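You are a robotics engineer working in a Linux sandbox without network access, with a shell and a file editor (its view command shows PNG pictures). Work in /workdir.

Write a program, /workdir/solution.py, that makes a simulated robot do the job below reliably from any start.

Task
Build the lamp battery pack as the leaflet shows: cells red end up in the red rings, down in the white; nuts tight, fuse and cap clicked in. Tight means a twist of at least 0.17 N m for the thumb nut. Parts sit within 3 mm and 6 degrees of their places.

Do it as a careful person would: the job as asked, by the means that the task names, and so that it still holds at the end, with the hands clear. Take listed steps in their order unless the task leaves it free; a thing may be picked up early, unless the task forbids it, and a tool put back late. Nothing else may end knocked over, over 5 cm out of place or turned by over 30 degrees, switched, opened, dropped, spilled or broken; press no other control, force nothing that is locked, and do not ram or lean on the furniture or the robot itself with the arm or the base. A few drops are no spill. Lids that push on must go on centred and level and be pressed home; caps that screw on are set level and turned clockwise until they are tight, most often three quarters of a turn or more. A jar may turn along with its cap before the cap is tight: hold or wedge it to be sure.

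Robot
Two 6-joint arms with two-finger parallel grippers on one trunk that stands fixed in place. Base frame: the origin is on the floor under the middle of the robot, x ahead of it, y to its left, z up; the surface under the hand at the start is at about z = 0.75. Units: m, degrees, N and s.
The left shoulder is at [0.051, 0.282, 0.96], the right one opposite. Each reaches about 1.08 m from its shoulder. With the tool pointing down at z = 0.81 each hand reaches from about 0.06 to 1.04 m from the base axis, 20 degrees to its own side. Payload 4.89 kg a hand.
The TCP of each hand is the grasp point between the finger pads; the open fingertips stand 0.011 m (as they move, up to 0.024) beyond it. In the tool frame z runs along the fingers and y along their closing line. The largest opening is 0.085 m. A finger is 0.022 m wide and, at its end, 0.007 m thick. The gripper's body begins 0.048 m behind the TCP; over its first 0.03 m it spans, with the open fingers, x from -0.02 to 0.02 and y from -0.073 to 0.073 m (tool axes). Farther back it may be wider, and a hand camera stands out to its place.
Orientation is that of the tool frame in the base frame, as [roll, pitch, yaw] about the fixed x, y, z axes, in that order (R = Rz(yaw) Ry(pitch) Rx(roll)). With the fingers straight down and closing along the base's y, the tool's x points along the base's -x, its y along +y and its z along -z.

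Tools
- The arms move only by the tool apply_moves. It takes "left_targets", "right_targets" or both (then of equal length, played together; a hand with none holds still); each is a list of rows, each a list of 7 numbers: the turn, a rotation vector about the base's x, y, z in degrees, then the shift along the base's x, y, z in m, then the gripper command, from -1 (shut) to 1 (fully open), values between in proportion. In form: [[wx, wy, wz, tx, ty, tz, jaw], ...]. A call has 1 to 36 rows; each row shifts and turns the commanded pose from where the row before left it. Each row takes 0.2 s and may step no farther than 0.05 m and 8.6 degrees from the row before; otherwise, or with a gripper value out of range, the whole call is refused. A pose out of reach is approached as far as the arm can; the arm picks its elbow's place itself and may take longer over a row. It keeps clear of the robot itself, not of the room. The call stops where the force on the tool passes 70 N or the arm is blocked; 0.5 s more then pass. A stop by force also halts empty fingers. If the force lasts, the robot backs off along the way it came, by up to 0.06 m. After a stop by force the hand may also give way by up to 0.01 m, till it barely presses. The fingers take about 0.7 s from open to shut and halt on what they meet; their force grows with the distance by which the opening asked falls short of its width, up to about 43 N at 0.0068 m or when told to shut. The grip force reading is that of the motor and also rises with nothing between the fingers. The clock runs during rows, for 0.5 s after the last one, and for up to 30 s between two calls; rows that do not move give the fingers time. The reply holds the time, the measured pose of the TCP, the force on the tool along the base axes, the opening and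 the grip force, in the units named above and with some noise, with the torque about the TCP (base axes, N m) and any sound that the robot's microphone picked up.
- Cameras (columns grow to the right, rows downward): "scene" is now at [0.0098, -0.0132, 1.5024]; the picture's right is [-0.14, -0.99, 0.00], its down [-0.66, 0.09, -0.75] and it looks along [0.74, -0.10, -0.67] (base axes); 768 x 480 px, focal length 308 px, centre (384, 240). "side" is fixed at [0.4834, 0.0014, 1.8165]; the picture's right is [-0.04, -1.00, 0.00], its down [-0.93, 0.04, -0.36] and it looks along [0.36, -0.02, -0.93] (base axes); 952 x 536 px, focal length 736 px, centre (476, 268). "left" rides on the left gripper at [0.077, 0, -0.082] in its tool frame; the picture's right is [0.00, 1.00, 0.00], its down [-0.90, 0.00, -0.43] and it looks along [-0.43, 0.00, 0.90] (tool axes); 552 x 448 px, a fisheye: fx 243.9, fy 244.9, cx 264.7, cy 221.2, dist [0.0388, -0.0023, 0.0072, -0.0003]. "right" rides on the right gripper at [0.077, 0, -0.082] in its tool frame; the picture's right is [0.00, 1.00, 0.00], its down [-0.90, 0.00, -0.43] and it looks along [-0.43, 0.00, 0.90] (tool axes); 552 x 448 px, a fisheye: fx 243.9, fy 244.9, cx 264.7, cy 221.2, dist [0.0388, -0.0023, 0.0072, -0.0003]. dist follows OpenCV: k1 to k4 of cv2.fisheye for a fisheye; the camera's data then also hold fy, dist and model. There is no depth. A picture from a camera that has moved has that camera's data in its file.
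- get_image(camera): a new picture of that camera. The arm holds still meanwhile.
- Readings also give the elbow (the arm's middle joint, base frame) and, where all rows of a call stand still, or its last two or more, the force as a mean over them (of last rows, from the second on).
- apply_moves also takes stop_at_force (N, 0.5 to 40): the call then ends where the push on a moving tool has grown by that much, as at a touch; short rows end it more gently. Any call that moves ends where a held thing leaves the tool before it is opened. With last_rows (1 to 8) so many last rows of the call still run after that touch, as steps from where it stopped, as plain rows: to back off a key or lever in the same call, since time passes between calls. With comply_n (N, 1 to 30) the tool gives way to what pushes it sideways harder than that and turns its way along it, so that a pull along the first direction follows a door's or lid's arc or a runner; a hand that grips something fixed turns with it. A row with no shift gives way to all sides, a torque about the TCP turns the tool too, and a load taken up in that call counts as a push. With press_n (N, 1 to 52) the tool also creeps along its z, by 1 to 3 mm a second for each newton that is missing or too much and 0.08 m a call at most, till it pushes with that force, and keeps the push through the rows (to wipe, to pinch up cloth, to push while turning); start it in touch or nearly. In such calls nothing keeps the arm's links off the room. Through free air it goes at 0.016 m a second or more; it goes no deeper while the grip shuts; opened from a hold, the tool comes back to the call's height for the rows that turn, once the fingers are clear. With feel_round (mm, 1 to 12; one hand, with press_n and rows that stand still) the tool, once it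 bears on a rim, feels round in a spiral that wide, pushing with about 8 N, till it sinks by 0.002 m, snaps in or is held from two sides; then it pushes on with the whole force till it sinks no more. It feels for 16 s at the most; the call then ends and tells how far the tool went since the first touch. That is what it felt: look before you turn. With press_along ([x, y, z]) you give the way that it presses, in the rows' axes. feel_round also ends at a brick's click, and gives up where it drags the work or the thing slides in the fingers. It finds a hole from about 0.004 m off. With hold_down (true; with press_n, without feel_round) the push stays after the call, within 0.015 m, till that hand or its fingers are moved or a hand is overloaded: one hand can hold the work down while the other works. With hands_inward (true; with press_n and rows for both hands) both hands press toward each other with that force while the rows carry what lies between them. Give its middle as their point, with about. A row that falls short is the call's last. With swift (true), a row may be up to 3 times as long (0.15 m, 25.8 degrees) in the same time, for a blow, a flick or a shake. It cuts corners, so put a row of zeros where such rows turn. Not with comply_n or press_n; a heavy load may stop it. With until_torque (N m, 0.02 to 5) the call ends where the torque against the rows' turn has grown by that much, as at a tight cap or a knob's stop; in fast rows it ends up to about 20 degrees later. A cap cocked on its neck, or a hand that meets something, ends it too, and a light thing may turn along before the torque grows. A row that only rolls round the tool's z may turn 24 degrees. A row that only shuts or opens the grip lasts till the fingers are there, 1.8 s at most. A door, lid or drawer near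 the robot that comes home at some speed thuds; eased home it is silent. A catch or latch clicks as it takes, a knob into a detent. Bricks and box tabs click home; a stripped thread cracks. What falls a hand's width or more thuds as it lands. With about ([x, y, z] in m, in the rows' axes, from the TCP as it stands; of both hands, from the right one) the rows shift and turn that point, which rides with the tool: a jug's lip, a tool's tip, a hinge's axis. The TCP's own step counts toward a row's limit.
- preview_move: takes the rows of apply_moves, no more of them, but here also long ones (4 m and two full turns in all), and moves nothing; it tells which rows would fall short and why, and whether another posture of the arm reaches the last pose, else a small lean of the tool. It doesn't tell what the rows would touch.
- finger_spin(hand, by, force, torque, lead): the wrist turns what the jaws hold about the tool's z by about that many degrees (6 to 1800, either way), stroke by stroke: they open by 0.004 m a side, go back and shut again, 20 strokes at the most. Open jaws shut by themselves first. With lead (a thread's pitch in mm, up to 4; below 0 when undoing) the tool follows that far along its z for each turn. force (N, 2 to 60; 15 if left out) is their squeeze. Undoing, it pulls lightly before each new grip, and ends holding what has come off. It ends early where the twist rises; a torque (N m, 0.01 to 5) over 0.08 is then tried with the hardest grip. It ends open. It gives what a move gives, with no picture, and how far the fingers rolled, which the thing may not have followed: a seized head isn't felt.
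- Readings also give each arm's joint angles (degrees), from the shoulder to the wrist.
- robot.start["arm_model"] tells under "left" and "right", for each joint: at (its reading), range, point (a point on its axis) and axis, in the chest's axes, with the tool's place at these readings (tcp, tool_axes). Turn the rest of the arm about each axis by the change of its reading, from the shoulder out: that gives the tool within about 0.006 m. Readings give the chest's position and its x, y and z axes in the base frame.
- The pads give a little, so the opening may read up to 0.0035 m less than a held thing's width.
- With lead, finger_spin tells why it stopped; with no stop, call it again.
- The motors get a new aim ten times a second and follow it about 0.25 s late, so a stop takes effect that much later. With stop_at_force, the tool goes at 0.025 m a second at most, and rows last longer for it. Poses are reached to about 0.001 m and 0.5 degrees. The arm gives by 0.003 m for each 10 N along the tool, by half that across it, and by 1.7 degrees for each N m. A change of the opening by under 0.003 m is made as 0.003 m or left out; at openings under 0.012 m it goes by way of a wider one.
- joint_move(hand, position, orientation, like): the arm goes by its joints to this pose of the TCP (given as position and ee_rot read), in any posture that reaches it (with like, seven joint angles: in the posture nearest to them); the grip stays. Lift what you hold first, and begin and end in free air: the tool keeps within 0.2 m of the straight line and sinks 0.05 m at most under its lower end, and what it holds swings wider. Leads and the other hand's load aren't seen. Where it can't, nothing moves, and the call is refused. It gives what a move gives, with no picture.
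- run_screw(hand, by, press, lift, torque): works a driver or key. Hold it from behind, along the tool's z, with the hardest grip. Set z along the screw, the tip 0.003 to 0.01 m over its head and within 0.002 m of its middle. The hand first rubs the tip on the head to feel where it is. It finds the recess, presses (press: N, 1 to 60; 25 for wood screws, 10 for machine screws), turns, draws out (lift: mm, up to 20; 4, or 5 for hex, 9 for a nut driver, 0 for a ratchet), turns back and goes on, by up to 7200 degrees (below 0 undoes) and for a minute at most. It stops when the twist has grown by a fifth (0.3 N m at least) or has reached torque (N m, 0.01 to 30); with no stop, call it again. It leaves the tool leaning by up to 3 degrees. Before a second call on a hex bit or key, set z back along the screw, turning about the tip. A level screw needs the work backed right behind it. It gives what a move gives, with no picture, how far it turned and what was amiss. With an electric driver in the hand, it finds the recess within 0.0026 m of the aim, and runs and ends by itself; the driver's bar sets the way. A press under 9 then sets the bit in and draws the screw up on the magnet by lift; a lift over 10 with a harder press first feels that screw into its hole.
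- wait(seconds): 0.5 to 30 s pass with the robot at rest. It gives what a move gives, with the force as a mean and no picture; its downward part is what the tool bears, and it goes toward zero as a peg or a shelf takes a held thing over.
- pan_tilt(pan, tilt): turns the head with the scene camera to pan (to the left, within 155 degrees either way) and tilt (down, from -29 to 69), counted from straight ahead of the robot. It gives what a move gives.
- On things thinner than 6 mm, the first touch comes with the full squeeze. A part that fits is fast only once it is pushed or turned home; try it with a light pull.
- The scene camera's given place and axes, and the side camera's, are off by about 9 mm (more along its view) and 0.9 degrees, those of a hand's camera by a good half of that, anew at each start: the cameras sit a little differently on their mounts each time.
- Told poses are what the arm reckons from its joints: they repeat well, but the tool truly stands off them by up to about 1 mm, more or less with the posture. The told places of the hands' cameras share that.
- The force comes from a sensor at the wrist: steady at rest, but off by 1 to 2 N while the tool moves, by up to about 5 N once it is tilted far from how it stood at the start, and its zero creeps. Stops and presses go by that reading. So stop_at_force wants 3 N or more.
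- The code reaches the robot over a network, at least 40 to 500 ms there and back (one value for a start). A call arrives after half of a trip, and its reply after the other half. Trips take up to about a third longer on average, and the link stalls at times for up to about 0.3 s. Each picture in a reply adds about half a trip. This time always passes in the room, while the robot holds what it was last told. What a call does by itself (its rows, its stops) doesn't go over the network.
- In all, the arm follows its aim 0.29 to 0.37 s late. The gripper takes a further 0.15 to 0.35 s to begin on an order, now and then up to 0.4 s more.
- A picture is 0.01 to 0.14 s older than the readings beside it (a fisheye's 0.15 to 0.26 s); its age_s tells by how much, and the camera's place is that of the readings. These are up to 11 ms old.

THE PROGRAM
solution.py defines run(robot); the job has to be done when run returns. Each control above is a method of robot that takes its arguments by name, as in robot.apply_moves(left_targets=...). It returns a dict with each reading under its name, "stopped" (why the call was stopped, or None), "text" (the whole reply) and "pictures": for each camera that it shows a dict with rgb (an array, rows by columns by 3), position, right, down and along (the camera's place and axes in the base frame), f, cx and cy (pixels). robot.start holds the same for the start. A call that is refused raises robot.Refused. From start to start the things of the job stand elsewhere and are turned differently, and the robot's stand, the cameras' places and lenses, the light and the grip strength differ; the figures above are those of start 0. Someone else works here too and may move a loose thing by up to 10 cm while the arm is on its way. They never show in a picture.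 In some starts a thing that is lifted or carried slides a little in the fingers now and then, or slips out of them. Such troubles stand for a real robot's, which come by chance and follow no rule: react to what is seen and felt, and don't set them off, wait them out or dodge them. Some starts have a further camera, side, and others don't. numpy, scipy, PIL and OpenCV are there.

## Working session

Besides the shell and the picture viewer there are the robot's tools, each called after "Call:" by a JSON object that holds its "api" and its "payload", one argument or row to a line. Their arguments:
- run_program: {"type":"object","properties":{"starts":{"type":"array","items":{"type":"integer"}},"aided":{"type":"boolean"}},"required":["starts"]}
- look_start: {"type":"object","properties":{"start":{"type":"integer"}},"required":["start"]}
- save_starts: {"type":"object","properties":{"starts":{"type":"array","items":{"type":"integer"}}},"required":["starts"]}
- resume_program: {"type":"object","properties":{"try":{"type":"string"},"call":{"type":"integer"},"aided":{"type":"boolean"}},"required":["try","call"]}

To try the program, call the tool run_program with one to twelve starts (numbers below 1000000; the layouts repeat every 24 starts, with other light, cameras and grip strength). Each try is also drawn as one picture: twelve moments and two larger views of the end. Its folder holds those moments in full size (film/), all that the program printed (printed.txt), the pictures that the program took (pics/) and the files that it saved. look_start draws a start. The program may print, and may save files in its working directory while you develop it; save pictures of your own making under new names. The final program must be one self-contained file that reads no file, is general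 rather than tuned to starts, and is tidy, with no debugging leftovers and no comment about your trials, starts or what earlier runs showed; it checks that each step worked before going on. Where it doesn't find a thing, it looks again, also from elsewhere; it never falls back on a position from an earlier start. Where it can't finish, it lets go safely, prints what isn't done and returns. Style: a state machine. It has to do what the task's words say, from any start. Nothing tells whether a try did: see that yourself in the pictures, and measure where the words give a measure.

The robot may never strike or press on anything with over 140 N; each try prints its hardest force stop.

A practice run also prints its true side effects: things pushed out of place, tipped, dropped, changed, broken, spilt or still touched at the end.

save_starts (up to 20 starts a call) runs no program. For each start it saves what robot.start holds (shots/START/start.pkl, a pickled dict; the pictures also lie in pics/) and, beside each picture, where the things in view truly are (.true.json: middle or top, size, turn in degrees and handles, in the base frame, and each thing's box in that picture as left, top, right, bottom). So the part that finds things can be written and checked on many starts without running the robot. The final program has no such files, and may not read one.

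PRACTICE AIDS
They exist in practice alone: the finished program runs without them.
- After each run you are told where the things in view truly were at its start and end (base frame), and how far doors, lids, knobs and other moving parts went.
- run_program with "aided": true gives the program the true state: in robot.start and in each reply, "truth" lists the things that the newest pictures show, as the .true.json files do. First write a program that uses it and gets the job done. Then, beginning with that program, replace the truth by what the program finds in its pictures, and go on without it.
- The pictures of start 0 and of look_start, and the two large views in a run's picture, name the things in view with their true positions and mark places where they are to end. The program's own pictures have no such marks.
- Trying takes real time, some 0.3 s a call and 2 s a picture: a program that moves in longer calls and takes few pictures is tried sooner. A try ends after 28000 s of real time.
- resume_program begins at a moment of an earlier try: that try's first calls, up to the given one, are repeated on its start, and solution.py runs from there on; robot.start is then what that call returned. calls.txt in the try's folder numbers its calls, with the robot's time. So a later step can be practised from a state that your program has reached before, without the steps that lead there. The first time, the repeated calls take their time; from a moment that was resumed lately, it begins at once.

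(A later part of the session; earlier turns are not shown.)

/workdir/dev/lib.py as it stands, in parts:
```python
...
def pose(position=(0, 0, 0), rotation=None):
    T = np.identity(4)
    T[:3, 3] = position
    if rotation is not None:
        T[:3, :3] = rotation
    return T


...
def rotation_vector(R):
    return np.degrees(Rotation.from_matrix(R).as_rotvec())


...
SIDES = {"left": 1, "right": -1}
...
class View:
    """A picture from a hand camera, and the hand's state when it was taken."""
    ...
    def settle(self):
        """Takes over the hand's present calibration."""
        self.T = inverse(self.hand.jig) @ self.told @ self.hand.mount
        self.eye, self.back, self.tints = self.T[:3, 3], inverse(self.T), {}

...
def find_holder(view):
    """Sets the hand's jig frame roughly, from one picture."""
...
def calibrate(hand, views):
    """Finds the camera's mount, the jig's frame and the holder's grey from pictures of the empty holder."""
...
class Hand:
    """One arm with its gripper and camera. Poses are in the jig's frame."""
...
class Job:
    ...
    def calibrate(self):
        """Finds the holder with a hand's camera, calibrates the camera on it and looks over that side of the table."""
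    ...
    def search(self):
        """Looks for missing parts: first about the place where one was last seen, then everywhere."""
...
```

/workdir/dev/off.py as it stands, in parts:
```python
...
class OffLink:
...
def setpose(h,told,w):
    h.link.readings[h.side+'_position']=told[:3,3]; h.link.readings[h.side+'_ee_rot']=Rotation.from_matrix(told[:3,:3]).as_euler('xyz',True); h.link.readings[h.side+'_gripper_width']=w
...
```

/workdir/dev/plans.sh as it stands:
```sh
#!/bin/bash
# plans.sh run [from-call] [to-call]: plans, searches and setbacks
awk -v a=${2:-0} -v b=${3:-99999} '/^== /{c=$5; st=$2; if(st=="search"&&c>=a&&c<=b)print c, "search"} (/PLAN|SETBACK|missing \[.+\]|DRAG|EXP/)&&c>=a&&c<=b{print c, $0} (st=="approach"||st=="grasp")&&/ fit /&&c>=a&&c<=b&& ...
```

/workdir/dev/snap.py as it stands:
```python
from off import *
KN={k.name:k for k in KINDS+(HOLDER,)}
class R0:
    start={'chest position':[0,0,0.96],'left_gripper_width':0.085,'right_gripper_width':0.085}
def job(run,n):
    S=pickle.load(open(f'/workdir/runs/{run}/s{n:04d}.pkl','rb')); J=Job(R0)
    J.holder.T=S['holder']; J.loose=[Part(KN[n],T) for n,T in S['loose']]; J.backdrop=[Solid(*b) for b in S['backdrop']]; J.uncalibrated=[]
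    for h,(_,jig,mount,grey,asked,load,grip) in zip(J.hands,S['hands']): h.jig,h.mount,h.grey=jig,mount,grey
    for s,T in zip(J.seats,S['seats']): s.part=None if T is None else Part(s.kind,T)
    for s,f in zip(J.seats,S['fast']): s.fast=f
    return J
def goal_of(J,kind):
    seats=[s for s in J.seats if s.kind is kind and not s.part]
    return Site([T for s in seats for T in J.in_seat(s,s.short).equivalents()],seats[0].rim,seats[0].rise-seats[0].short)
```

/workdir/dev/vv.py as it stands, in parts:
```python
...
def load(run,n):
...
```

Call:
{"api": "run_program", "payload": {
  "starts": [2,3,15,21,12,23,4,5,6,8,10,13],
  "aided": true
}}

```text
start 2: the program ran to its end; ended at 2188 s after 897 calls; force stops 0; side effects: none; picture: runs/017_start2/film.png
truly, at the start (base frame, m): battery cell middle [0.955, 0.063, 0.794], turned 77.0 degrees; battery cell middle [0.915, 0.275, 0.798], turned -90.0 degrees; battery cell middle [1.002, 0.303, 0.794], turned -126.0 degrees; battery cell middle [0.915, 0.375, 0.798], turned -90.0 degrees; battery cell middle [0.892, 0.199, 0.794], turned -114.0 degrees; battery cell middle [0.855, 0.275, 0.798], turned -90.0 degrees; battery cell middle [0.806, 0.446, 0.794], turned 90.0 degrees; battery cell middle [0.855, 0.325, 0.798], turned -90.0 degrees; circuit board middle [0.75, 0.241, 0.794], turned -90.0 degrees; contact plate middle [0.75, -0.18, 0.779], turned -90.0 degrees; pack cover middle [0.971, -0.273, 0.81], turned 163.0 degrees; plug fuse middle [0.697, 0.045, 0.765], turned -23.0 degrees; thumb nut middle [0.752, -0.347, 0.768], turned 94.0 degrees; thumb nut middle [0.825, -0.211, 0.768], turned -24.0 degrees; socket cap middle [0.75, 0.4, 0.777], turned -90.0 degrees
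truly, at the end (base frame, m): battery cell middle [0.821, 0.027, 0.8], turned 77.0 degrees; battery cell middle [0.863, 0.051, 0.8], turned -179.0 degrees; battery cell middle [0.821, 0.075, 0.8], turned -125.0 degrees; battery cell middle [0.863, 0.003, 0.8], turned -179.0 degrees; battery cell middle [0.862, 0.075, 0.8], turned -144.0 degrees; battery cell middle [0.821, 0.051, 0.8], turned 180.0 degrees; battery cell middle [0.863, 0.027, 0.8], turned 91.0 degrees; battery cell middle [0.821, 0.003, 0.8], turned 180.0 degrees; circuit board middle [0.842, 0.12, 0.796], turned -90.0 degrees; contact plate middle [0.842, 0.039, 0.84], turned -90.0 degrees; pack cover middle [0.842, 0.039, 0.822], turned -90.0 degrees; plug fuse middle [0.842, -0.041, 0.792], turned -90.0 degrees; thumb nut middle [0.842, 0.099, 0.86], turned 114.0 degrees; thumb nut middle [0.842, -0.021, 0.86], turned -18.0 degrees; socket cap middle [0.843, 0.039, 0.879], turned 115.0 degrees
Setback in carry: the circuit board has left the left hand
Setback in carry: the fuse has left the right hand
Setback in carry: the fuse has left the right hand
Setback in carry: the cover has left the right hand
Setback in carry: the socket cap has left the left hand
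Not done: socket cap

start 3: the program ran to its end; ended at 3021 s after 1108 calls; force stops 0; side effects: lp bung on the floor; picture: runs/017_start3/film.png
truly, at the start (base frame, m): battery cell middle [0.935, 0.005, 0.794], turned -125.0 degrees; battery cell middle [0.915, 0.125, 0.798], turned -90.0 degrees; battery cell middle [0.915, 0.175, 0.798], turned -90.0 degrees; battery cell middle [0.915, 0.225, 0.798], turned -90.0 degrees; battery cell middle [0.792, 0.034, 0.794], turned 140.0 degrees; battery cell middle [0.855, 0.125, 0.798], turned -90.0 degrees; battery cell middle [0.857, 0.277, 0.794], turned -96.0 degrees; battery cell middle [0.855, 0.175, 0.798], turned -90.0 degrees; circuit board middle [0.75, 0.091, 0.794], turned -90.0 degrees; contact plate middle [0.75, -0.33, 0.779], turned -90.0 degrees; pack cover middle [0.946, -0.369, 0.81], turned -117.0 degrees; plug fuse middle [0.677, -0.009, 0.765], turned 53.0 degrees; thumb nut middle [0.577, -0.378, 0.756], turned -27.0 degrees; thumb nut middle [0.821, -0.334, 0.768], turned 164.0 degrees; socket cap middle [0.75, 0.25, 0.777], turned -90.0 degrees; cell holder middle [0.84, -0.11, 0.814], turned -90.0 degrees
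truly, at the end (base frame, m): battery cell middle [0.818, -0.121, 0.8], turned -125.0 degrees; battery cell middle [0.818, -0.145, 0.8], turned -166.0 degrees; battery cell middle [0.819, -0.073, 0.8], turned -75.0 degrees; battery cell middle [0.86, -0.145, 0.8], turned 78.0 degrees; battery cell middle [0.86, -0.121, 0.8], turned 119.0 degrees; battery cell middle [0.819, -0.097, 0.8], turned -166.0 degrees; battery cell middle [0.861, -0.074, 0.8], turned -143.0 degrees; battery cell middle [0.86, -0.097, 0.8], turned -31.0 degrees; circuit board middle [0.84, -0.029, 0.796], turned -90.0 degrees; contact plate middle [0.839, -0.109, 0.84], turned 89.0 degrees; pack cover middle [0.84, -0.109, 0.822], turned -91.0 degrees; plug fuse middle [0.839, -0.189, 0.792], turned -90.0 degrees; thumb nut middle [0.839, -0.169, 0.86], turned -15.0 degrees; thumb nut middle [0.84, -0.049, 0.86], turned 168.0 degrees; socket cap middle [0.793, 1.416, 0.009], turned 67.0 degrees
Setback in grasp: the cell has left the left hand
Setback in carry: the cell has left the left hand
Setback in carry: the circuit board has left the left hand
Setback in insert: the circuit board does not go into its seat
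Setback in carry: the contact plate has left the right hand
Setback in carry: the thumb nut has left the right hand
Setback in carry: the socket cap has left the left hand
line 2011, in run
    try: J.run()
         ~~~~~^^
  File "solution.py", line 1432, in run
    state = state()
  File "solution.py", line 1985, in g
    if _D.t-_D.t0>_MAXT: raise RuntimeError('dev: too long')
                         ^^^^^^^^^^^^^^^^^^^^^^^^^^^^^^^^^^^
RuntimeError: dev: too long

start 15: the program ran to its end; ended at 1038 s after 347 calls; force stops 0; side effects: none; picture: runs/017_start15/film.png
truly, at the start (base frame, m): battery cell middle [0.951, 0.087, 0.794], turned -118.0 degrees; battery cell middle [0.915, 0.175, 0.798], turned -90.0 degrees; battery cell middle [0.981, 0.231, 0.794], turned -34.0 degrees; battery cell middle [0.915, 0.275, 0.798], turned -90.0 degrees; battery cell middle [0.817, 0.102, 0.794], turned -43.0 degrees; battery cell middle [0.855, 0.175, 0.798], turned -90.0 degrees; battery cell middle [0.869, 0.393, 0.759], turned -173.0 degrees; battery cell middle [0.855, 0.225, 0.798], turned -90.0 degrees; circuit board middle [0.75, 0.141, 0.794], turned -90.0 degrees; contact plate middle [0.75, -0.28, 0.779], turned -90.0 degrees; pack cover middle [0.967, -0.334, 0.81], turned 78.0 degrees; plug fuse middle [0.697, 0.223, 0.765], turned -66.0 degrees; thumb nut middle [0.716, -0.481, 0.762], turned 178.0 degrees; thumb nut middle [0.8, -0.461, 0.768], turned 19.0 degrees; socket cap middle [0.75, 0.3, 0.777], turned -90.0 degrees; cell holder middle [0.84, -0.06, 0.814], turned -90.0 degrees
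truly, at the end (base frame, m): battery cell middle [0.819, -0.071, 0.8], turned -133.0 degrees; battery cell middle [0.915, 0.175, 0.798], turned -90.0 degrees; battery cell middle [0.861, -0.072, 0.8], turned -79.0 degrees; battery cell middle [0.819, -0.096, 0.8], turned 180.0 degrees; battery cell middle [0.819, -0.024, 0.8], turned 1.0 degrees; battery cell middle [0.855, 0.175, 0.798], turned -90.0 degrees; battery cell middle [0.861, -0.024, 0.8], turned 55.0 degrees; battery cell middle [0.819, -0.048, 0.8], turned 180.0 degrees; circuit board middle [0.75, 0.141, 0.794], turned -90.0 degrees; contact plate middle [0.75, -0.28, 0.779], turned -90.0 degrees; pack cover middle [0.967, -0.334, 0.81], turned 78.0 degrees; plug fuse middle [0.697, 0.223, 0.765], turned -66.0 degrees; thumb nut middle [0.716, -0.481, 0.762], turned 178.0 degrees; thumb nut middle [0.8, -0.461, 0.768], turned 19.0 degrees; socket cap middle [0.75, 0.3, 0.777], turned -90.0 degrees
truly, parts that move: garage door second panel turns from -150 (shut) to 150 (open) degrees: -0 at the start, -0 to -0 on the way, -0 at the end
No cell was found.
Not done: cell, cell, circuit board, fuse, contact plate, cover, thumb nut, thumb nut, socket cap

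start 21: the program ran to its end; ended at 1214 s after 407 calls; force stops 0; side effects: lp cell8 is still touched; picture: runs/017_start21/film.png
truly, at the start (base frame, m): battery cell middle [0.961, -0.006, 0.794], turned -86.0 degrees; battery cell middle [0.915, 0.125, 0.798], turned -90.0 degrees; battery cell middle [0.992, 0.159, 0.794], turned 143.0 degrees; battery cell middle [0.915, 0.225, 0.798], turned -90.0 degrees; battery cell middle [0.8, 0.076, 0.794], turned -31.0 degrees; battery cell middle [0.855, 0.125, 0.798], turned -90.0 degrees; battery cell middle [0.856, 0.27, 0.794], turned 0.0 degrees; battery cell middle [0.855, 0.175, 0.798], turned -90.0 degrees; circuit board middle [0.75, 0.091, 0.794], turned -90.0 degrees; contact plate middle [0.75, -0.33, 0.779], turned -90.0 degrees; pack cover middle [0.91, -0.38, 0.81], turned -90.0 degrees; plug fuse middle [0.779, -0.106, 0.77], turned -156.0 degrees; thumb nut middle [0.76, -0.168, 0.768], turned 114.0 degrees; thumb nut middle [0.894, -0.505, 0.768], turned 58.0 degrees; socket cap middle [0.75, 0.25, 0.777], turned -90.0 degrees; cell holder middle [0.84, -0.11, 0.814], turned -90.0 degrees
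truly, at the end (base frame, m): battery cell middle [0.82, -0.122, 0.8], turned -86.0 degrees; battery cell middle [0.819, -0.146, 0.8], turned -155.0 degrees; battery cell middle [0.819, -0.073, 0.8], turned 157.0 degrees; battery cell middle [0.861, -0.146, 0.8], turned -165.0 degrees; battery cell middle [0.862, -0.121, 0.8], turned -46.0 degrees; battery cell middle [0.82, -0.098, 0.8], turned -165.0 degrees; battery cell middle [0.862, -0.074, 0.8], turned -46.0 degrees; battery cell middle [0.096, 0.076, 0.149], turned -124.0 degrees; circuit board middle [0.75, 0.091, 0.794], turned -90.0 degrees; contact plate middle [0.75, -0.33, 0.779], turned -90.0 degrees; pack cover middle [0.91, -0.38, 0.81], turned -90.0 degrees; plug fuse middle [0.778, -0.106, 0.77], turned -155.0 degrees; thumb nut middle [0.76, -0.168, 0.768], turned 114.0 degrees; thumb nut middle [0.894, -0.505, 0.768], turned 58.0 degrees; socket cap middle [0.75, 0.25, 0.777], turned -90.0 degrees
truly, parts that move: garage door second panel turns from -150 (shut) to 150 (open) degrees: -0 at the start, -0 to -0 on the way, -0 at the end
Setback in carry: the cell has left the left hand
Setback in carry: the cell has left the right hand
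No cell was found.
Not done: cell, circuit board, fuse, contact plate, cover, thumb nut, thumb nut, socket cap

start 12: the program ran to its end; ended at 2020 s after 730 calls; force stops 0; side effects: none; picture: runs/017_start12/film.png
truly, at the start (base frame, m): battery cell middle [1.034, -0.192, 0.778], turned -91.0 degrees; battery cell middle [0.915, 0.125, 0.798], turned -90.0 degrees; battery cell middle [1.051, 0.174, 0.759], turned -89.0 degrees; battery cell middle [0.915, 0.225, 0.798], turned -90.0 degrees; battery cell middle [0.874, 0.02, 0.794], turned -144.0 degrees; battery cell middle [0.855, 0.125, 0.798], turned -90.0 degrees; battery cell middle [0.819, 0.227, 0.794], turned -168.0 degrees; battery cell middle [0.855, 0.175, 0.798], turned -90.0 degrees; circuit board middle [0.75, 0.091, 0.794], turned -90.0 degrees; contact plate middle [0.75, -0.33, 0.779], turned -90.0 degrees; pack cover middle [0.926, -0.365, 0.81], turned -40.0 degrees; plug fuse middle [0.661, 0.245, 0.753], turned 3.0 degrees; thumb nut middle [0.685, -0.3, 0.768], turned -16.0 degrees; thumb nut middle [0.857, -0.496, 0.768], turned -101.0 degrees; socket cap middle [0.75, 0.25, 0.777], turned -90.0 degrees; cell holder middle [0.84, -0.11, 0.814], turned -90.0 degrees
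truly, at the end (base frame, m): battery cell middle [0.861, -0.122, 0.8], turned -179.0 degrees; battery cell middle [0.819, -0.146, 0.801], turned -168.0 degrees; battery cell middle [0.861, -0.074, 0.8], turned -63.0 degrees; battery cell middle [0.861, -0.146, 0.8], turned -165.0 degrees; battery cell middle [0.819, -0.074, 0.8], turned -114.0 degrees; battery cell middle [0.819, -0.098, 0.8], turned -164.0 degrees; battery cell middle [0.819, -0.122, 0.8], turned 163.0 degrees; battery cell middle [0.861, -0.097, 0.8], turned -31.0 degrees; circuit board middle [0.84, -0.03, 0.796], turned -90.0 degrees; contact plate middle [0.788, -0.127, 0.795], turned 90.0 degrees; pack cover middle [0.544, 0.0, 0.798], turned -60.0 degrees; plug fuse middle [0.84, -0.19, 0.792], turned -91.0 degrees; thumb nut middle [0.685, -0.3, 0.768], turned -16.0 degrees; thumb nut middle [0.857, -0.496, 0.768], turned -101.0 degrees; socket cap middle [0.75, 0.25, 0.777], turned -90.0 degrees
truly, parts that move: garage door second panel turns from -150 (shut) to 150 (open) degrees: -0 at the start, -0 to -0 on the way, -0 at the end
Setback in carry: the circuit board has left the left hand
Setback in grasp: the fingers met something on their way down to the circuit board
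Setback in grasp: the circuit board is not between the fingers
Setback in carry: the contact plate has left the right hand
No contact plate was found.
Not done: contact plate, cover, thumb nut, thumb nut, socket cap

start 23: the program ran to its end; ended at 1609 s after 544 calls; force stops 0; side effects: none; picture: runs/017_start23/film.png
truly, at the start (base frame, m): battery cell middle [0.994, -0.006, 0.794], turned 59.0 degrees; battery cell middle [0.915, 0.075, 0.798], turned -90.0 degrees; battery cell middle [0.986, 0.115, 0.794], turned 61.0 degrees; battery cell middle [0.915, 0.175, 0.798], turned -90.0 degrees; battery cell middle [0.849, -0.019, 0.794], turned -29.0 degrees; battery cell middle [0.855, 0.075, 0.798], turned -90.0 degrees; battery cell middle [0.874, 0.299, 0.759], turned -178.0 degrees; battery cell middle [0.855, 0.125, 0.798], turned -90.0 degrees; circuit board middle [0.75, 0.041, 0.794], turned -90.0 degrees; contact plate middle [0.75, -0.38, 0.779], turned -90.0 degrees; pack cover middle [0.938, -0.527, 0.81], turned 27.0 degrees; plug fuse middle [0.656, 0.228, 0.753], turned 114.0 degrees; thumb nut middle [0.607, -0.265, 0.756], turned -174.0 degrees; thumb nut middle [0.794, -0.56, 0.768], turned 60.0 degrees; socket cap middle [0.75, 0.2, 0.777], turned -90.0 degrees; cell holder middle [0.84, -0.16, 0.814], turned -90.0 degrees
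truly, at the end (base frame, m): battery cell middle [0.819, -0.172, 0.8], turned 58.0 degrees; battery cell middle [0.861, -0.147, 0.8], turned -30.0 degrees; battery cell middle [0.819, -0.124, 0.8], turned 82.0 degrees; battery cell middle [0.819, -0.195, 0.8], turned -156.0 degrees; battery cell middle [0.861, -0.171, 0.8], turned -29.0 degrees; battery cell middle [0.819, -0.147, 0.8], turned -32.0 degrees; battery cell middle [0.861, -0.124, 0.8], turned 11.0 degrees; battery cell middle [0.86, -0.196, 0.8], turned 149.0 degrees; circuit board middle [0.84, -0.08, 0.796], turned -90.0 degrees; contact plate middle [0.84, -0.159, 0.84], turned 90.0 degrees; pack cover middle [0.84, -0.159, 0.822], turned 90.0 degrees; plug fuse middle [0.84, -0.239, 0.792], turned -90.0 degrees; thumb nut middle [0.84, -0.099, 0.86], turned -170.0 degrees; thumb nut middle [0.84, -0.219, 0.86], turned 62.0 degrees; socket cap middle [0.84, -0.159, 0.872], turned -120.0 degrees
truly, parts that move: garage door second panel turns from -150 (shut) to 150 (open) degrees: -0 at the start, -0 to -0 on the way, -0 at the end
Setback in carry: the cell has left the left hand
Setback in carry: the cell has left the left hand
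Setback in carry: the cover has left the right hand
The pack is complete.

start 4: the program ran to its end; ended at 1437 s after 507 calls; force stops 0; side effects: none; picture: runs/017_start4/film.png
truly, at the start (base frame, m): battery cell middle [0.925, 0.023, 0.794], turned 39.0 degrees; battery cell middle [0.915, 0.125, 0.798], turned -90.0 degrees; battery cell middle [0.992, 0.17, 0.794], turned -146.0 degrees; battery cell middle [0.915, 0.225, 0.798], turned -90.0 degrees; battery cell middle [0.862, 0.043, 0.794], turned 101.0 degrees; battery cell middle [0.855, 0.125, 0.798], turned -90.0 degrees; battery cell middle [0.808, 0.239, 0.794], turned 35.0 degrees; battery cell middle [0.855, 0.175, 0.798], turned -90.0 degrees; circuit board middle [0.75, 0.091, 0.794], turned -90.0 degrees; contact plate middle [0.75, -0.33, 0.779], turned -90.0 degrees; pack cover middle [0.977, -0.406, 0.81], turned -176.0 degrees; plug fuse middle [0.63, 0.141, 0.753], turned 154.0 degrees; thumb nut middle [0.626, -0.232, 0.756], turned -111.0 degrees; thumb nut middle [0.836, -0.402, 0.768], turned 171.0 degrees; socket cap middle [0.75, 0.25, 0.777], turned -90.0 degrees; cell holder middle [0.84, -0.11, 0.814], turned -90.0 degrees
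truly, at the end (base frame, m): battery cell middle [0.819, -0.122, 0.8], turned 38.0 degrees; battery cell middle [0.82, -0.146, 0.8], turned -165.0 degrees; battery cell middle [0.862, -0.123, 0.8], turned 168.0 degrees; battery cell middle [0.862, -0.147, 0.8], turned -166.0 degrees; battery cell middle [0.819, -0.075, 0.8], turned 131.0 degrees; battery cell middle [0.82, -0.099, 0.8], turned -165.0 degrees; battery cell middle [0.862, -0.074, 0.8], turned 80.0 degrees; battery cell middle [0.862, -0.099, 0.8], turned -31.0 degrees; circuit board middle [0.841, -0.031, 0.796], turned -90.0 degrees; contact plate middle [0.84, -0.111, 0.84], turned 89.0 degrees; pack cover middle [0.841, -0.111, 0.822], turned -90.0 degrees; plug fuse middle [0.84, -0.191, 0.792], turned -91.0 degrees; thumb nut middle [0.841, -0.051, 0.86], turned -109.0 degrees; thumb nut middle [0.84, -0.171, 0.86], turned -172.0 degrees; socket cap middle [0.841, -0.111, 0.872], turned -121.0 degrees
Setback in carry: the circuit board has left the left hand
Setback in carry: the cover has left the right hand
The pack is complete.

start 5: the program ran to its end; ended at 1581 s after 497 calls; force stops 0; side effects: none; picture: runs/017_start5/film.png
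truly, at the start (base frame, m): battery cell middle [0.999, 0.091, 0.794], turned -10.0 degrees; battery cell middle [0.915, 0.125, 0.798], turned -90.0 degrees; battery cell middle [0.915, 0.175, 0.798], turned -90.0 degrees; battery cell middle [0.915, 0.225, 0.798], turned -90.0 degrees; battery cell middle [0.892, -0.237, 0.794], turned -130.0 degrees; battery cell middle [0.855, 0.125, 0.798], turned -90.0 degrees; battery cell middle [0.85, 0.257, 0.794], turned 84.0 degrees; battery cell middle [0.855, 0.175, 0.798], turned -90.0 degrees; circuit board middle [0.75, 0.091, 0.794], turned -90.0 degrees; contact plate middle [0.75, -0.33, 0.779], turned -90.0 degrees; pack cover middle [0.937, -0.414, 0.81], turned -26.0 degrees; plug fuse middle [0.693, 0.327, 0.753], turned -90.0 degrees; thumb nut middle [0.728, -0.207, 0.768], turned -179.0 degrees; thumb nut middle [0.803, -0.45, 0.768], turned -94.0 degrees; socket cap middle [0.75, 0.25, 0.777], turned -90.0 degrees; cell holder middle [0.84, -0.11, 0.814], turned -90.0 degrees
truly, at the end (base frame, m): battery cell middle [0.819, -0.122, 0.8], turned -26.0 degrees; battery cell middle [0.819, -0.146, 0.8], turned -165.0 degrees; battery cell middle [0.82, -0.074, 0.8], turned -75.0 degrees; battery cell middle [0.861, -0.146, 0.8], turned -166.0 degrees; battery cell middle [0.861, -0.123, 0.8], turned -116.0 degrees; battery cell middle [0.82, -0.098, 0.8], turned -166.0 degrees; battery cell middle [0.862, -0.075, 0.8], turned 37.0 degrees; battery cell middle [0.862, -0.098, 0.8], turned -31.0 degrees; circuit board middle [0.841, -0.03, 0.796], turned -91.0 degrees; contact plate middle [0.84, -0.11, 0.84], turned 89.0 degrees; pack cover middle [0.84, -0.111, 0.822], turned -91.0 degrees;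 plug fuse middle [0.839, -0.19, 0.792], turned 89.0 degrees; thumb nut middle [0.841, -0.05, 0.86], turned 173.0 degrees; thumb nut middle [0.839, -0.17, 0.86], turned -73.0 degrees; socket cap middle [0.84, -0.111, 0.872], turned 178.0 degrees
Setback in carry: the socket cap has left the left hand
The pack is complete.

start 6: the program ran to its end; ended at 2181 s after 867 calls; force stops 0; side effects: none; picture: runs/017_start6/film.png
truly, at the start (base frame, m): battery cell middle [0.879, -0.207, 0.794], turned 108.0 degrees; battery cell middle [0.915, 0.175, 0.798], turned -90.0 degrees; battery cell middle [0.958, 0.194, 0.794], turned -17.0 degrees; battery cell middle [0.915, 0.275, 0.798], turned -90.0 degrees; battery cell middle [0.81, 0.102, 0.794], turned 84.0 degrees; battery cell middle [0.855, 0.175, 0.798], turned -90.0 degrees; battery cell middle [0.819, 0.284, 0.794], turned -33.0 degrees; battery cell middle [0.855, 0.225, 0.798], turned -90.0 degrees; circuit board middle [0.75, 0.141, 0.794], turned -90.0 degrees; contact plate middle [0.75, -0.28, 0.779], turned -90.0 degrees; pack cover middle [0.91, -0.33, 0.81], turned -90.0 degrees; plug fuse middle [0.679, 0.046, 0.765], turned 172.0 degrees; thumb nut middle [0.546, -0.137, 0.756], turned 127.0 degrees; thumb nut middle [0.827, -0.386, 0.768], turned 29.0 degrees; socket cap middle [0.75, 0.3, 0.777], turned -90.0 degrees; cell holder middle [0.84, -0.06, 0.814], turned -90.0 degrees
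truly, at the end (base frame, m): battery cell middle [0.862, -0.071, 0.8], turned -177.0 degrees; battery cell middle [0.82, -0.094, 0.8], turned -180.0 degrees; battery cell middle [0.82, -0.071, 0.8], turned -31.0 degrees; battery cell middle [0.863, -0.095, 0.8], turned -179.0 degrees; battery cell middle [0.821, -0.023, 0.8], turned 129.0 degrees; battery cell middle [0.821, -0.046, 0.8], turned -166.0 degrees; battery cell middle [0.862, -0.023, 0.8], turned -79.0 degrees; battery cell middle [0.862, -0.047, 0.8], turned 179.0 degrees; circuit board middle [0.841, 0.022, 0.796], turned -90.0 degrees; contact plate middle [0.841, -0.059, 0.84], turned -90.0 degrees; pack cover middle [0.841, -0.059, 0.822], turned -90.0 degrees; plug fuse middle [0.841, -0.139, 0.792], turned -90.0 degrees; thumb nut middle [0.841, -0.119, 0.86], turned 109.0 degrees; thumb nut middle [0.841, 0.001, 0.86], turned 49.0 degrees; socket cap middle [0.841, -0.059, 0.872], turned 28.0 degrees
Setback in carry: the circuit board has left the left hand
Setback in carry: the contact plate has left the right hand
Setback in carry: the thumb nut has left the right hand
Setback in carry: the socket cap has left the left hand
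The pack is complete.

start 8: the program ran to its end; ended at 1659 s after 575 calls; force stops 0; side effects: none; picture: runs/017_start8/film.png
truly, at the start (base frame, m): battery cell middle [0.939, 0.146, 0.794], turned 88.0 degrees; battery cell middle [0.915, 0.225, 0.798], turned -90.0 degrees; battery cell middle [0.979, 0.254, 0.794], turned 66.0 degrees; battery cell middle [0.915, 0.325, 0.798], turned -90.0 degrees; battery cell middle [0.825, 0.176, 0.794], turned -164.0 degrees; battery cell middle [0.855, 0.225, 0.798], turned -90.0 degrees; battery cell middle [0.827, 0.312, 0.794], turned -47.0 degrees; battery cell middle [0.855, 0.275, 0.798], turned -90.0 degrees; circuit board middle [0.75, 0.191, 0.794], turned -90.0 degrees; contact plate middle [0.75, -0.23, 0.779], turned -90.0 degrees; pack cover middle [1.004, -0.304, 0.81], turned -178.0 degrees; plug fuse middle [0.655, 0.394, 0.753], turned 158.0 degrees; thumb nut middle [0.72, -0.08, 0.768], turned -20.0 degrees; thumb nut middle [0.837, -0.262, 0.768], turned 33.0 degrees; socket cap middle [0.75, 0.35, 0.777], turned -90.0 degrees; cell holder middle [0.84, -0.01, 0.814], turned -90.0 degrees
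truly, at the end (base frame, m): battery cell middle [0.819, -0.022, 0.8], turned 88.0 degrees; battery cell middle [0.819, -0.046, 0.8], turned 180.0 degrees; battery cell middle [0.861, -0.022, 0.8], turned 21.0 degrees; battery cell middle [0.86, -0.046, 0.8], turned 180.0 degrees; battery cell middle [0.819, 0.026, 0.8], turned -119.0 degrees; battery cell middle [0.819, 0.002, 0.8], turned -179.0 degrees; battery cell middle [0.86, 0.027, 0.8], turned -77.0 degrees; battery cell middle [0.86, 0.002, 0.8], turned 180.0 degrees; circuit board middle [0.826, 0.127, 0.763], turned -1.0 degrees; contact plate middle [0.75, -0.23, 0.779], turned -90.0 degrees; pack cover middle [1.004, -0.304, 0.81], turned -178.0 degrees; plug fuse middle [0.655, 0.394, 0.753], turned 158.0 degrees; thumb nut middle [0.72, -0.08, 0.768], turned -20.0 degrees; thumb nut middle [0.837, -0.262, 0.768], turned 33.0 degrees; socket cap middle [0.75, 0.35, 0.777], turned -90.0 degrees
truly, parts that move: garage door second panel turns from -150 (shut) to 150 (open) degrees: -0 at the start, -0 to -0 on the way, -0 at the end
Setback in carry: the circuit board has left the left hand
No circuit board was found.
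Not done: circuit board, fuse, contact plate, cover, thumb nut, thumb nut, socket cap

start 10: the program ran to its end; ended at 2470 s after 952 calls; force stops 0; side effects: none; picture: runs/017_start10/film.png
truly, at the start (base frame, m): battery cell middle [0.945, 0.102, 0.794], turned -13.0 degrees; battery cell middle [0.915, 0.175, 0.798], turned -90.0 degrees; battery cell middle [0.959, 0.246, 0.794], turned -101.0 degrees; battery cell middle [0.915, 0.275, 0.798], turned -90.0 degrees; battery cell middle [0.855, 0.125, 0.798], turned -90.0 degrees; battery cell middle [0.855, 0.175, 0.798], turned -90.0 degrees; battery cell middle [0.883, 0.327, 0.794], turned 35.0 degrees; battery cell middle [0.855, 0.225, 0.798], turned -90.0 degrees; circuit board middle [0.75, 0.141, 0.794], turned -90.0 degrees; contact plate middle [0.75, -0.28, 0.779], turned -90.0 degrees; pack cover middle [0.864, -0.435, 0.81], turned 93.0 degrees; plug fuse middle [0.637, 0.16, 0.753], turned 58.0 degrees; thumb nut middle [0.691, -0.113, 0.768], turned 178.0 degrees; thumb nut middle [1.016, -0.307, 0.762], turned 169.0 degrees; socket cap middle [0.75, 0.3, 0.777], turned -90.0 degrees; cell holder middle [0.84, -0.06, 0.814], turned -90.0 degrees
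truly, at the end (base frame, m): battery cell middle [0.836, -0.108, 0.8], turned -28.0 degrees; battery cell middle [0.649, -0.015, 0.759], turned 74.0 degrees; battery cell middle [0.878, -0.107, 0.8], turned -145.0 degrees; battery cell middle [0.877, -0.132, 0.8], turned -179.0 degrees; battery cell middle [0.834, -0.061, 0.8], turned -35.0 degrees; battery cell middle [0.834, -0.084, 0.8], turned -169.0 degrees; battery cell middle [0.877, -0.06, 0.8], turned -10.0 degrees; battery cell middle [0.877, -0.084, 0.8], turned -179.0 degrees; circuit board middle [0.836, 0.043, 0.763], turned -55.0 degrees; contact plate middle [0.766, -0.315, 0.779], turned -90.0 degrees; pack cover middle [0.881, -0.47, 0.81], turned 94.0 degrees; plug fuse middle [0.637, 0.16, 0.753], turned 58.0 degrees; thumb nut middle [0.706, -0.149, 0.768], turned 178.0 degrees; thumb nut middle [1.029, -0.313, 0.762], turned -91.0 degrees; socket cap middle [0.763, 0.264, 0.777], turned -89.0 degrees
Setback in carry: the circuit board has left the left hand
Setback in grasp: the fingers met something on their way down to the cell
Setback in grasp: the fingers met something on their way down to the cell
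Setback in grasp: the fingers met something on their way down to the cell
Setback in insert: the cell does not go into its seat
Setback in insert: the cell does not go into its seat
Setback in carry: the cell has left the left hand
No cell was found.
Not done: cell, cell, cell, cell, cell, cell, cell, cell, circuit board, fuse, contact plate, cover, thumb nut, thumb nut, socket cap

start 13: the program ran to its end; ended at 1427 s after 477 calls; force stops 0; side effects: none; picture: runs/017_start13/film.png
truly, at the start (base frame, m): battery cell middle [0.915, -0.055, 0.794], turned -112.0 degrees; battery cell middle [0.915, 0.175, 0.798], turned -90.0 degrees; battery cell middle [0.96, 0.252, 0.794], turned -81.0 degrees; battery cell middle [0.915, 0.275, 0.798], turned -90.0 degrees; battery cell middle [0.86, 0.076, 0.794], turned -179.0 degrees; battery cell middle [0.855, 0.175, 0.798], turned -90.0 degrees; battery cell middle [0.804, 0.28, 0.794], turned 175.0 degrees; battery cell middle [0.855, 0.225, 0.798], turned -90.0 degrees; circuit board middle [0.75, 0.141, 0.794], turned -90.0 degrees; contact plate middle [0.75, -0.28, 0.779], turned -90.0 degrees; pack cover middle [0.867, -0.349, 0.81], turned 95.0 degrees; plug fuse middle [0.682, 0.346, 0.765], turned 67.0 degrees; thumb nut middle [0.751, -0.096, 0.768], turned 66.0 degrees; thumb nut middle [1.004, -0.347, 0.768], turned -134.0 degrees; socket cap middle [0.75, 0.3, 0.777], turned -90.0 degrees
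truly, at the end (base frame, m): battery cell middle [0.861, -0.072, 0.8], turned -112.0 degrees; battery cell middle [0.819, -0.096, 0.8], turned -179.0 degrees; battery cell middle [0.818, -0.072, 0.8], turned -111.0 degrees; battery cell middle [0.861, -0.096, 0.8], turned -180.0 degrees; battery cell middle [0.819, -0.024, 0.8], turned -135.0 degrees; battery cell middle [0.819, -0.048, 0.8], turned -180.0 degrees; battery cell middle [0.861, -0.024, 0.8], turned 130.0 degrees; battery cell middle [0.861, -0.048, 0.8], turned -171.0 degrees; circuit board middle [0.84, 0.021, 0.796], turned -90.0 degrees; contact plate middle [0.84, -0.06, 0.84], turned -90.0 degrees; pack cover middle [0.839, -0.061, 0.822], turned 90.0 degrees; plug fuse middle [0.84, -0.14, 0.792], turned -90.0 degrees; thumb nut middle [0.839, -0.12, 0.86], turned 51.0 degrees; thumb nut middle [0.84, 0.0, 0.86], turned -136.0 degrees; socket cap middle [0.839, -0.061, 0.872], turned -120.0 degrees
Setback in carry: the circuit board has left the left hand
The pack is complete.
```

```bash
cd /workdir; dev/plans.sh 017_start15; dev/plans.sh 017_start10 225; dev/plans.sh 017_start21 150
```

```text
64 missing [cell, cell, cell, cell, fuse]
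64 search
64 missing [cell, cell, cell, cell, fuse]
110 missing [cell, cell, cell, circuit board]
110 search
110 missing [cell, cell, cell, circuit board]
156 missing [cell, cell, cell]
156 search
156 missing [cell, cell, cell]
202 missing [cell, cell]
202 PLAN cell left [-23 161 6] -> [-21. 36. 12] seat cost 0 tilts [0, 0] camera -150 hold [0. 0. 34]
225 PLAN cell left [111 148 5] -> [-21 -12. 12] seat cost 0 tilts [15, 15] camera 150 hold [-3 0. 35]
246 PLAN cell left [134 291. 9] -> [21 -11 12] seat cost 0 tilts [15, 15] camera 135 hold [-3 0. 35]
250 PLAN cell left [136 293 5] -> [21 -11 12] seat cost 0 tilts [15, 15] camera 135 hold [-3 0. 35]
271 PLAN cell left [23 448 -22] -> [21 37 12] seat cost 2 tilts [53, 38] camera -135 hold [-9 0. 31]
275 PLAN cell left [21 453 -29] -> [21 37 12] seat cost 3 tilts [60, 30] camera 135 hold [-14 0. 33]
297 PLAN cell left [10 283. 15] -> [-21. 12 12. ] seat cost 0 tilts [7, 7] camera 90 hold [1 0. -35]
301 PLAN cell left [10 285 10] -> [-21. 12 12. ] seat cost 0 tilts [7, 7] camera 90 hold [1 0. -35]
321 PLAN cell left [69 333 15] -> [-20 -35 12] seat cost 0 tilts [15, 15] camera 90 hold [3 0. -36]
325 PLAN cell left [69 336 10] -> [-20 -35 12] seat cost 0 tilts [15, 15] camera 90 hold [3 0. -36]
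235 PLAN circuit board left [-90 202 5] -> [-90 152 5] DRAG cost 0 tilts [0, 0] camera 78 hold [-0 0 -51]
243 search
254 PLAN circuit board left [-89 197 4] -> [-89 147 4] DRAG cost 0 tilts [0, 0] camera -83 hold [-0 -0 -51]
262 search
273 PLAN circuit board left [-89 197 4] -> [-89 147 4] DRAG cost 0 tilts [0, 0] camera -85 hold [-0 -1 -51]
281 search
292 PLAN circuit board left [-89 197 4] -> [-89 147 4] DRAG cost 0 tilts [0, 0] camera -86 hold [-0 -1. -51]
300 search
311 PLAN circuit board left [-89 197 4] -> [0 79 12. ] seat cost 0 tilts [23, 22] camera 180 hold [-19 0. 30]
321 EXP drop circuit board [-89 198 92]
321 !! SETBACK the circuit board has left the left hand
327 search
327 missing [circuit board]
337 search
337 missing [circuit board]
381 PLAN circuit board left [-89 197 5] -> [-64 154. 5] DRAG cost 0 tilts [0, 0] camera -136 hold [0 -0 -51]
390 search
390 missing [circuit board]
401 search
401 missing [circuit board]
445 missing [circuit board]
445 search
445 missing [circuit board]
491 PLAN circuit board left [-75 164 5. ] -> [0 79 12. ] seat cost 1 tilts [18, 15] camera 180 hold [-18 0. 39]
496 PLAN circuit board left [-75 162 13] -> [0 79 12. ] seat cost 1 tilts [15, 15] camera 180 hold [-18 0. 39]
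500 PLAN circuit board left [-74. 159 6. ] -> [0 79 12. ] seat cost 1 tilts [15, 15] camera 180 hold [-18 0. 39]
529 search
529 missing [cell, cell, cell, cell, circuit board]
542 search
542 missing [cell, cell, cell, cell, circuit board]
589 missing [cell, cell, cell, cell]
589 search
589 missing [cell, cell, cell, cell]
635 missing [cell, cell, cell, cell, circuit board]
635 search
635 missing [cell, cell, cell, cell, circuit board]
681 missing [cell, cell, cell, cell, circuit board]
681 PLAN cell right [-5 -24 13] -> [-280. 100 -29] rest cost 6 tilts [44, 45] camera -30 hold [17 0. -17]
685 !! SETBACK the fingers met something on their way down to the cell
687 PLAN cell right [36 -24. 13] -> [-280. 100 -29] rest cost 6 tilts [38, 53] camera -15 hold [15 0. -26]
691 !! SETBACK the fingers met something on their way down to the cell
693 PLAN cell right [-5 -72 13] -> [-240. 100 -29] rest cost 6 tilts [60, 30] camera -90 hold [18 0. -26]
710 PLAN cell right [36 -72 12] -> [-240. -139 -29] rest cost 6 tilts [60, 30] camera 0 hold [18 0. -26]
715 !! SETBACK the fingers met something on their way down to the cell
717 PLAN cell left [-240 100 -28] -> [-21 -13 12] seat cost 3 tilts [52, 38] camera 150 hold [-16 0. 23. ]
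731 !! SETBACK the cell does not go into its seat
827 PLAN cell left [-279 20 -4] -> [-22 -11 12] seat cost 0 tilts [8, 7] camera 150 hold [-1 0. 34]
839 !! SETBACK the cell does not go into its seat
935 PLAN cell left [-239 60 -3] -> [-19 36 12] seat cost 0 tilts [0, 0] camera -150 hold [0. 0. 34]
945 EXP drop cell [-240 60 67]
945 !! SETBACK the cell has left the left hand
153 PLAN cell left [14 235. 11. ] -> [-20 12 12] seat cost 0 tilts [15, 15] camera 90 hold [3 0. -36]
172 PLAN cell left [74 235 11] -> [-20 -36 12] seat cost 0 tilts [23, 23] camera 90 hold [5 0. -33]
181 !! SETBACK the cell has left the left hand
184 search
194 PLAN cell left [62 234 24] -> [-20 -36 12] seat cost 0 tilts [15, 15] camera 105 hold [3 0. -36]
214 PLAN cell right [14. 285 11] -> [21 11 12] seat cost 0 tilts [23, 23] camera -90 hold [5 0. -33]
227 EXP drop cell [-25 48 117]
227 !! SETBACK the cell has left the right hand
233 search
233 missing [cell]
243 search
243 missing [cell]
290 missing [cell]
290 search
290 missing [cell]
336 missing [cell]
336 search
336 missing [cell]
382 missing [cell]
382 PLAN cell left [73 334 11] -> [21 -36 12] seat cost 2 tilts [30, 30] camera 105 hold [2 0. -37]
```

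```bash
cd /workdir; python3 - <<'EOF'
import glob,re
for f in sorted(glob.glob('runs/01[2-7]_start*/dev.log')):
    L=open(f).read().split('\n'); grasp=None; exp=False
    for i,l in enumerate(L):
        if l.startswith('== grasp'): grasp=i; exp=False
        if 'EXP drop' in l: exp=True
        if 'SETBACK' in l and 'has left' in l and not exp:
            M=[x for x in L[grasp:i] if re.match(r'  \d+ t\d+',x)]
            k=[j for j,x in enumerate(M) if 'rows1 ' in x][0]
            g=lambda x:(int(re.search(r' t(\d+)',x)[1]),[float(v) for v in re.findall(r'\[([-\d\. ]+)\]',x)[0].split()])
            (t0,p0),(t1,p1)=g(M[k]),g(M[-1]); row=re.search(r'row (\d+)',M[-1])
            print(f[5:-8],l[15:-14],'dt',t1-t0,'calls',len(M)-k-1,'row',row and row[1],'moved',[round(b-a) for a,b in zip(p0,p1)])
EOF
grep -v "^==" runs/017_start15/dev.log | sed -n 1,3p | cut -c1-150; cd dev; python3 - <<'EOF'
from snap import *
for r in ('015_start15','017_start15','017_start13'):
    S=pickle.load(open(f'/workdir/runs/{r}/s0064.pkl','rb')) if r!='017_start13' else pickle.load(open(sorted(__import__('glob').glob(f'/workdir/runs/{r}/s0*.pkl'))[0],'rb'))
    for h in S['hands']: print(r,h[0],h[1][:3,3]*1e3,rotation_vector(h[1][:3,:3]),h[2][:3,3]*1e3,rotation_vector(h[2][:3,:3]),h[3])
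EOF
```

```text
012_start2 thumb nut has left dt 2 calls 1 row 6 moved [-1, 1, 34]
013_start2 cell has left dt 2 calls 1 row 6 moved [0, 0, 35]
013_start2 fuse has left  dt 6 calls 2 row 17 moved [70, -67, 74]
013_start2 fuse has left  dt 9 calls 2 row 32 moved [240, -80, 87]
013_start21 cell has left  dt 6 calls 2 row 15 moved [249, -125, 129]
013_start3 circuit board has left dt 2 calls 1 row 6 moved [-1, 0, 35]
013_start3 fuse has left  dt 51 calls 14 row 6 moved [204, -157, 47]
013_start3 fuse has left  dt 21 calls 7 row 6 moved [240, -249, 38]
013_start7 cell has left dt 5 calls 2 row 5 moved [0, 0, 111]
013_start9 fuse has left  dt 47 calls 13 row 2 moved [240, -236, 39]
015_start11 thumb nut has left  dt 9 calls 2 row 28 moved [94, 281, 98]
015_start2 cell has left dt 4 calls 2 row 4 moved [0, 0, 98]
015_start21 cell has left dt 2 calls 1 row 6 moved [0, 0, 34]
015_start21 cell has left dt 5 calls 2 row 10 moved [14, -107, 108]
015_start23 cell has left dt 1 calls 1 row 6 moved [-1, -1, 34]
015_start23 circuit board has left  dt 1 calls 1 row 6 moved [0, 0, 34]
015_start23 thumb nut has left  dt 2 calls 1 row 6 moved [0, 0, 35]
015_start3 circuit board has left dt 4 calls 2 row 7 moved [11, -10, 122]
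015_start38 cell has left dt 6 calls 2 row 14 moved [-20, -122, 112]
015_start38 fuse has left  dt 7 calls 2 row 20 moved [-90, -124, 115]
017_start2 fuse has left  dt 6 calls 2 row 18 moved [77, -71, 74]
017_start21 cell has left dt 4 calls 2 row 4 moved [-28, 9, 94]
017_start23 cell has left dt 5 calls 2 row 6 moved [0, -10, 112]
017_start3 cell has left dt 1 calls 1 row 6 moved [0, 0, 35]
017_start3 cell has left dt 4 calls 2 row 7 moved [8, -42, 111]
  1 t5 r rows22  [-400.  -499.4  291.6] F [-1.   0.9 -0.1] w85.2  
  2 t10 l rows20  [-119.8  100.   192.6] F [ 0.  -0.1  0.7] w85.2  
  3 look
015_start15 left [839.59 -59.76 788.03] [ 0.    0.   -0.53] [ 5.97  1.4  -0.8 ] [-0.79 -0.65  0.63] [116.67 116.   121.74]
015_start15 right [839.25 -59.83 787.94] [0.   0.   0.29] [ 2.04 -4.75 -0.63] [-0.07  0.38  0.1 ] [114.58 116.5  118.84]
017_start15 left [839.49 -59.99 788.01] [ 0.    0.   -0.99] [ 5.93  1.42 -0.82] [-0.79 -0.7   1.09] [117.71 117.   122.71]
017_start15 right [839.35 -59.89 787.94] [0.   0.   0.09] [ 2.26 -5.83 -0.55] [-0.33  0.28  0.27] [115.62 116.   117.87]
017_start13 left [840.62 -60.73 788.04] [ 0.   0.  -0.6] [-3.28  7.25 -0.82] [-0.54 -0.18  0.62] [125.   122.   121.74]
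017_start13 right [840.27 -60.01 788.  ] [0.   0.   0.29] [-3.28  3.76  2.65] [ 0.59 -0.39 -0.13] [123.96 124.5  124.64]
```

```bash
cd /workdir/dev; cat > t_cal2.py <<'EOF'
from vv import *
import glob,lib
def views(run):
    out={'left':[],'right':[]}; link=OffLink(); H={s:Hand(link,s) for s in SIDES}
    first=int(sorted(glob.glob(f'/workdir/runs/{run}/s0*.pkl'))[0][-8:-4])
    for f in sorted(glob.glob(f'/workdir/runs/{run}/v00*.pkl')):
        if int(f[-8:-4])>first: break
        d=pickle.load(open(f,'rb')); h=H[d['cam']]; setpose(h,d['told'],d['w']); pic=dict(d['pic']); pic['rgb']=cv2.imdecode(pic['rgb'],1); v=View(h,pic); v.truth=d['truth']; v.y0=d['snap']['y0']; out[d['cam']].append(v)
    return H,out
if __name__=='__main__':
  for run in sys.argv[1:]:
    H,W=views(run); line=[]
    for side,V in W.items():
        h=H[side]
        for use in (V[1:8],V[:8],V):
            h.jig=pose((0.8,0,0.788)); h.mount=pose(); h.grey=np.full(3,110.)
            for v in V: v.settle()
            find_holder(V[0])
            for v in V: v.settle()
            ok=calibrate(h,use); line.append(f"{side[0]} n{len(use)} {'' if ok else 'FAIL'} yaw {rotation_vector(h.jig[:3,:3])[2]:+.2f} {np.round((h.jig[:3,3]-(0.84,V[0].y0,0.788))*1e3,1)}")
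    print(run[4:],*line,sep=' | ',flush=True)
EOF
export OMP_NUM_THREADS=1 OPENBLAS_NUM_THREADS=1; python3 t_cal2.py 017_start15 015_start15 017_start13 017_start2 017_start23 015_start38; grep -h "fit cell" ../runs/017_start13/dev.log | awk 'NR%6==1' | cut -c1-150 | head -12
```

```text
start15 | l n7  yaw -0.99 [-0.5  0.   0. ] | l n8  yaw -0.23 [-0.4  0.3  0. ] | l n15  yaw -0.04 [-0.3  0.4  0.1] | r n7  yaw +0.09 [-0.7  0.1 -0.1] | r n8  yaw -0.01 [-0.6  0.1 -0.1] | r n15  yaw -0.09 [-0.7  0.1 -0.1]
start15 | l n7  yaw -0.53 [-0.4  0.2  0. ] | l n8  yaw -0.05 [-0.3  0.4  0. ] | l n15  yaw -0.00 [-0.3  0.5  0. ] | r n7  yaw +0.29 [-0.8  0.2 -0.1] | r n8  yaw -0.02 [-0.7  0.2 -0.1] | r n15  yaw -0.05 [-0.7  0.2 -0.1]
start13 | l n7  yaw -0.60 [ 0.6 -0.7  0. ] | l n8  yaw -0.26 [ 0.7 -0.6  0. ] | l n15  yaw -0.02 [ 0.8 -0.5  0.1] | r n7  yaw +0.29 [ 0.3 -0.  -0. ] | r n8  yaw +0.00 [ 0.2 -0.  -0. ] | r n15  yaw -0.01 [ 0.2 -0.  -0. ]
start2 | l n7  yaw -0.51 [ 0.3 -1.5  0. ] | l n8  yaw +0.06 [ 0.3 -1.5  0. ] | l n15  yaw -0.11 [ 0.3 -1.5  0. ] | r n7  yaw -0.04 [ 0.3 -0.9 -0. ] | r n8  yaw -0.05 [ 0.3 -0.9 -0. ] | r n15  yaw -0.07 [ 0.3 -0.9 -0. ]
start23 | l n7  yaw +0.12 [0.3 0.1 0. ] | l n8  yaw +0.13 [0.3 0.1 0. ] | l n15  yaw +0.10 [0.4 0.1 0. ] | r n7  yaw -0.14 [-0.2 -0.1 -0. ] | r n8  yaw -0.01 [-0.2 -0.1 -0. ] | r n15  yaw +0.01 [-0.2 -0.1  0. ]
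start38 | l n7  yaw +0.06 [-0.1  0.7 -0. ] | l n8  yaw +0.09 [-0.1  0.7 -0. ] | l n15  yaw +0.00 [-0.2  0.6 -0. ] | r n7  yaw -0.20 [-0.2 -0.  -0. ] | r n8  yaw -0.04 [-0.2 -0.  -0. ] | r n15  yaw -0.12 [-0.2 -0.  -0. ]
      fit cell met 0.83 [74.9  4.6  6.8] moved [ 0.1 -0.5  0.1] [-0. -0. -0.] err [ 0.2 -0.3  0.8] truetilt 0 yaw -112.0
      fit cell met 0.89 [ 20.9 -11.7  12.6] moved [-0.2  0.3  0.1] [-0.3  1.  -0. ] err [0.1 0.4 0.5] truetilt 0 yaw -112.0
      fit cell met 0.67 [ 18.7 136.5   6.3] moved [ 0.1 -0.1  0.1] [-0.1 -0.2 -0. ] err [-1.   0.5  0.3] truetilt 0 yaw -179.0
      fit cell met 0.86 [117.9 313.8   5.4] moved [ 0.9  0.2 -0.4] [ 0.  -0.1  0. ] err [-1.8  1.8 -0.6] truetilt 0 yaw -81.0
      fit cell met 0.87 [-38.5 339.8   5.3] moved [ 0.8 -0.1 -0.6] [-0.3 -0.7 -0. ] err [-2.2 -0.2 -0.7] truetilt 0 yaw 175.0
      fit cell met 0.76 [ 12.9 235.2  10.2] moved [-0.   0.   0.1] [ 0.1  0.  -0. ] err [-2.3  0.2  0.2] truetilt 180 yaw -90.0
      fit cell met 0.81 [ 72.8 236.4  10.9] moved [-0.4 -0.1 -0.3] [ 0.   0.1 -0. ] err [-2.4  1.4  0.9] truetilt 180 yaw -90.0
      fit cell met 0.76 [ 12.1 285.6  10.7] moved [-0.4 -0.2 -0.8] [-0.1  0.1  0. ] err [-3.1  0.6  0.7] truetilt 180 yaw -90.0
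      fit cell met 0.72 [21.5 12.  11.2] moved [ 0.3 -0.5 -1.2] [1.1 0.3 0. ] err [-0.5  0.3 -0.8] truetilt 180 yaw -170.0
      fit cell met 0.86 [ 71.9 336.2  10.7] moved [ 0.1 -0.2 -0.1] [-0. -0.  0.] err [-3.3  1.2  0.7] truetilt 180 yaw -90.0
      fit cell met 0.68 [-22.6 -11.3  13. ] moved [-1.6  1.1  0.5] [ 1.1  2.9 -0. ] err [-1.3  0.6  1. ] truetilt 0 yaw -110.0
```

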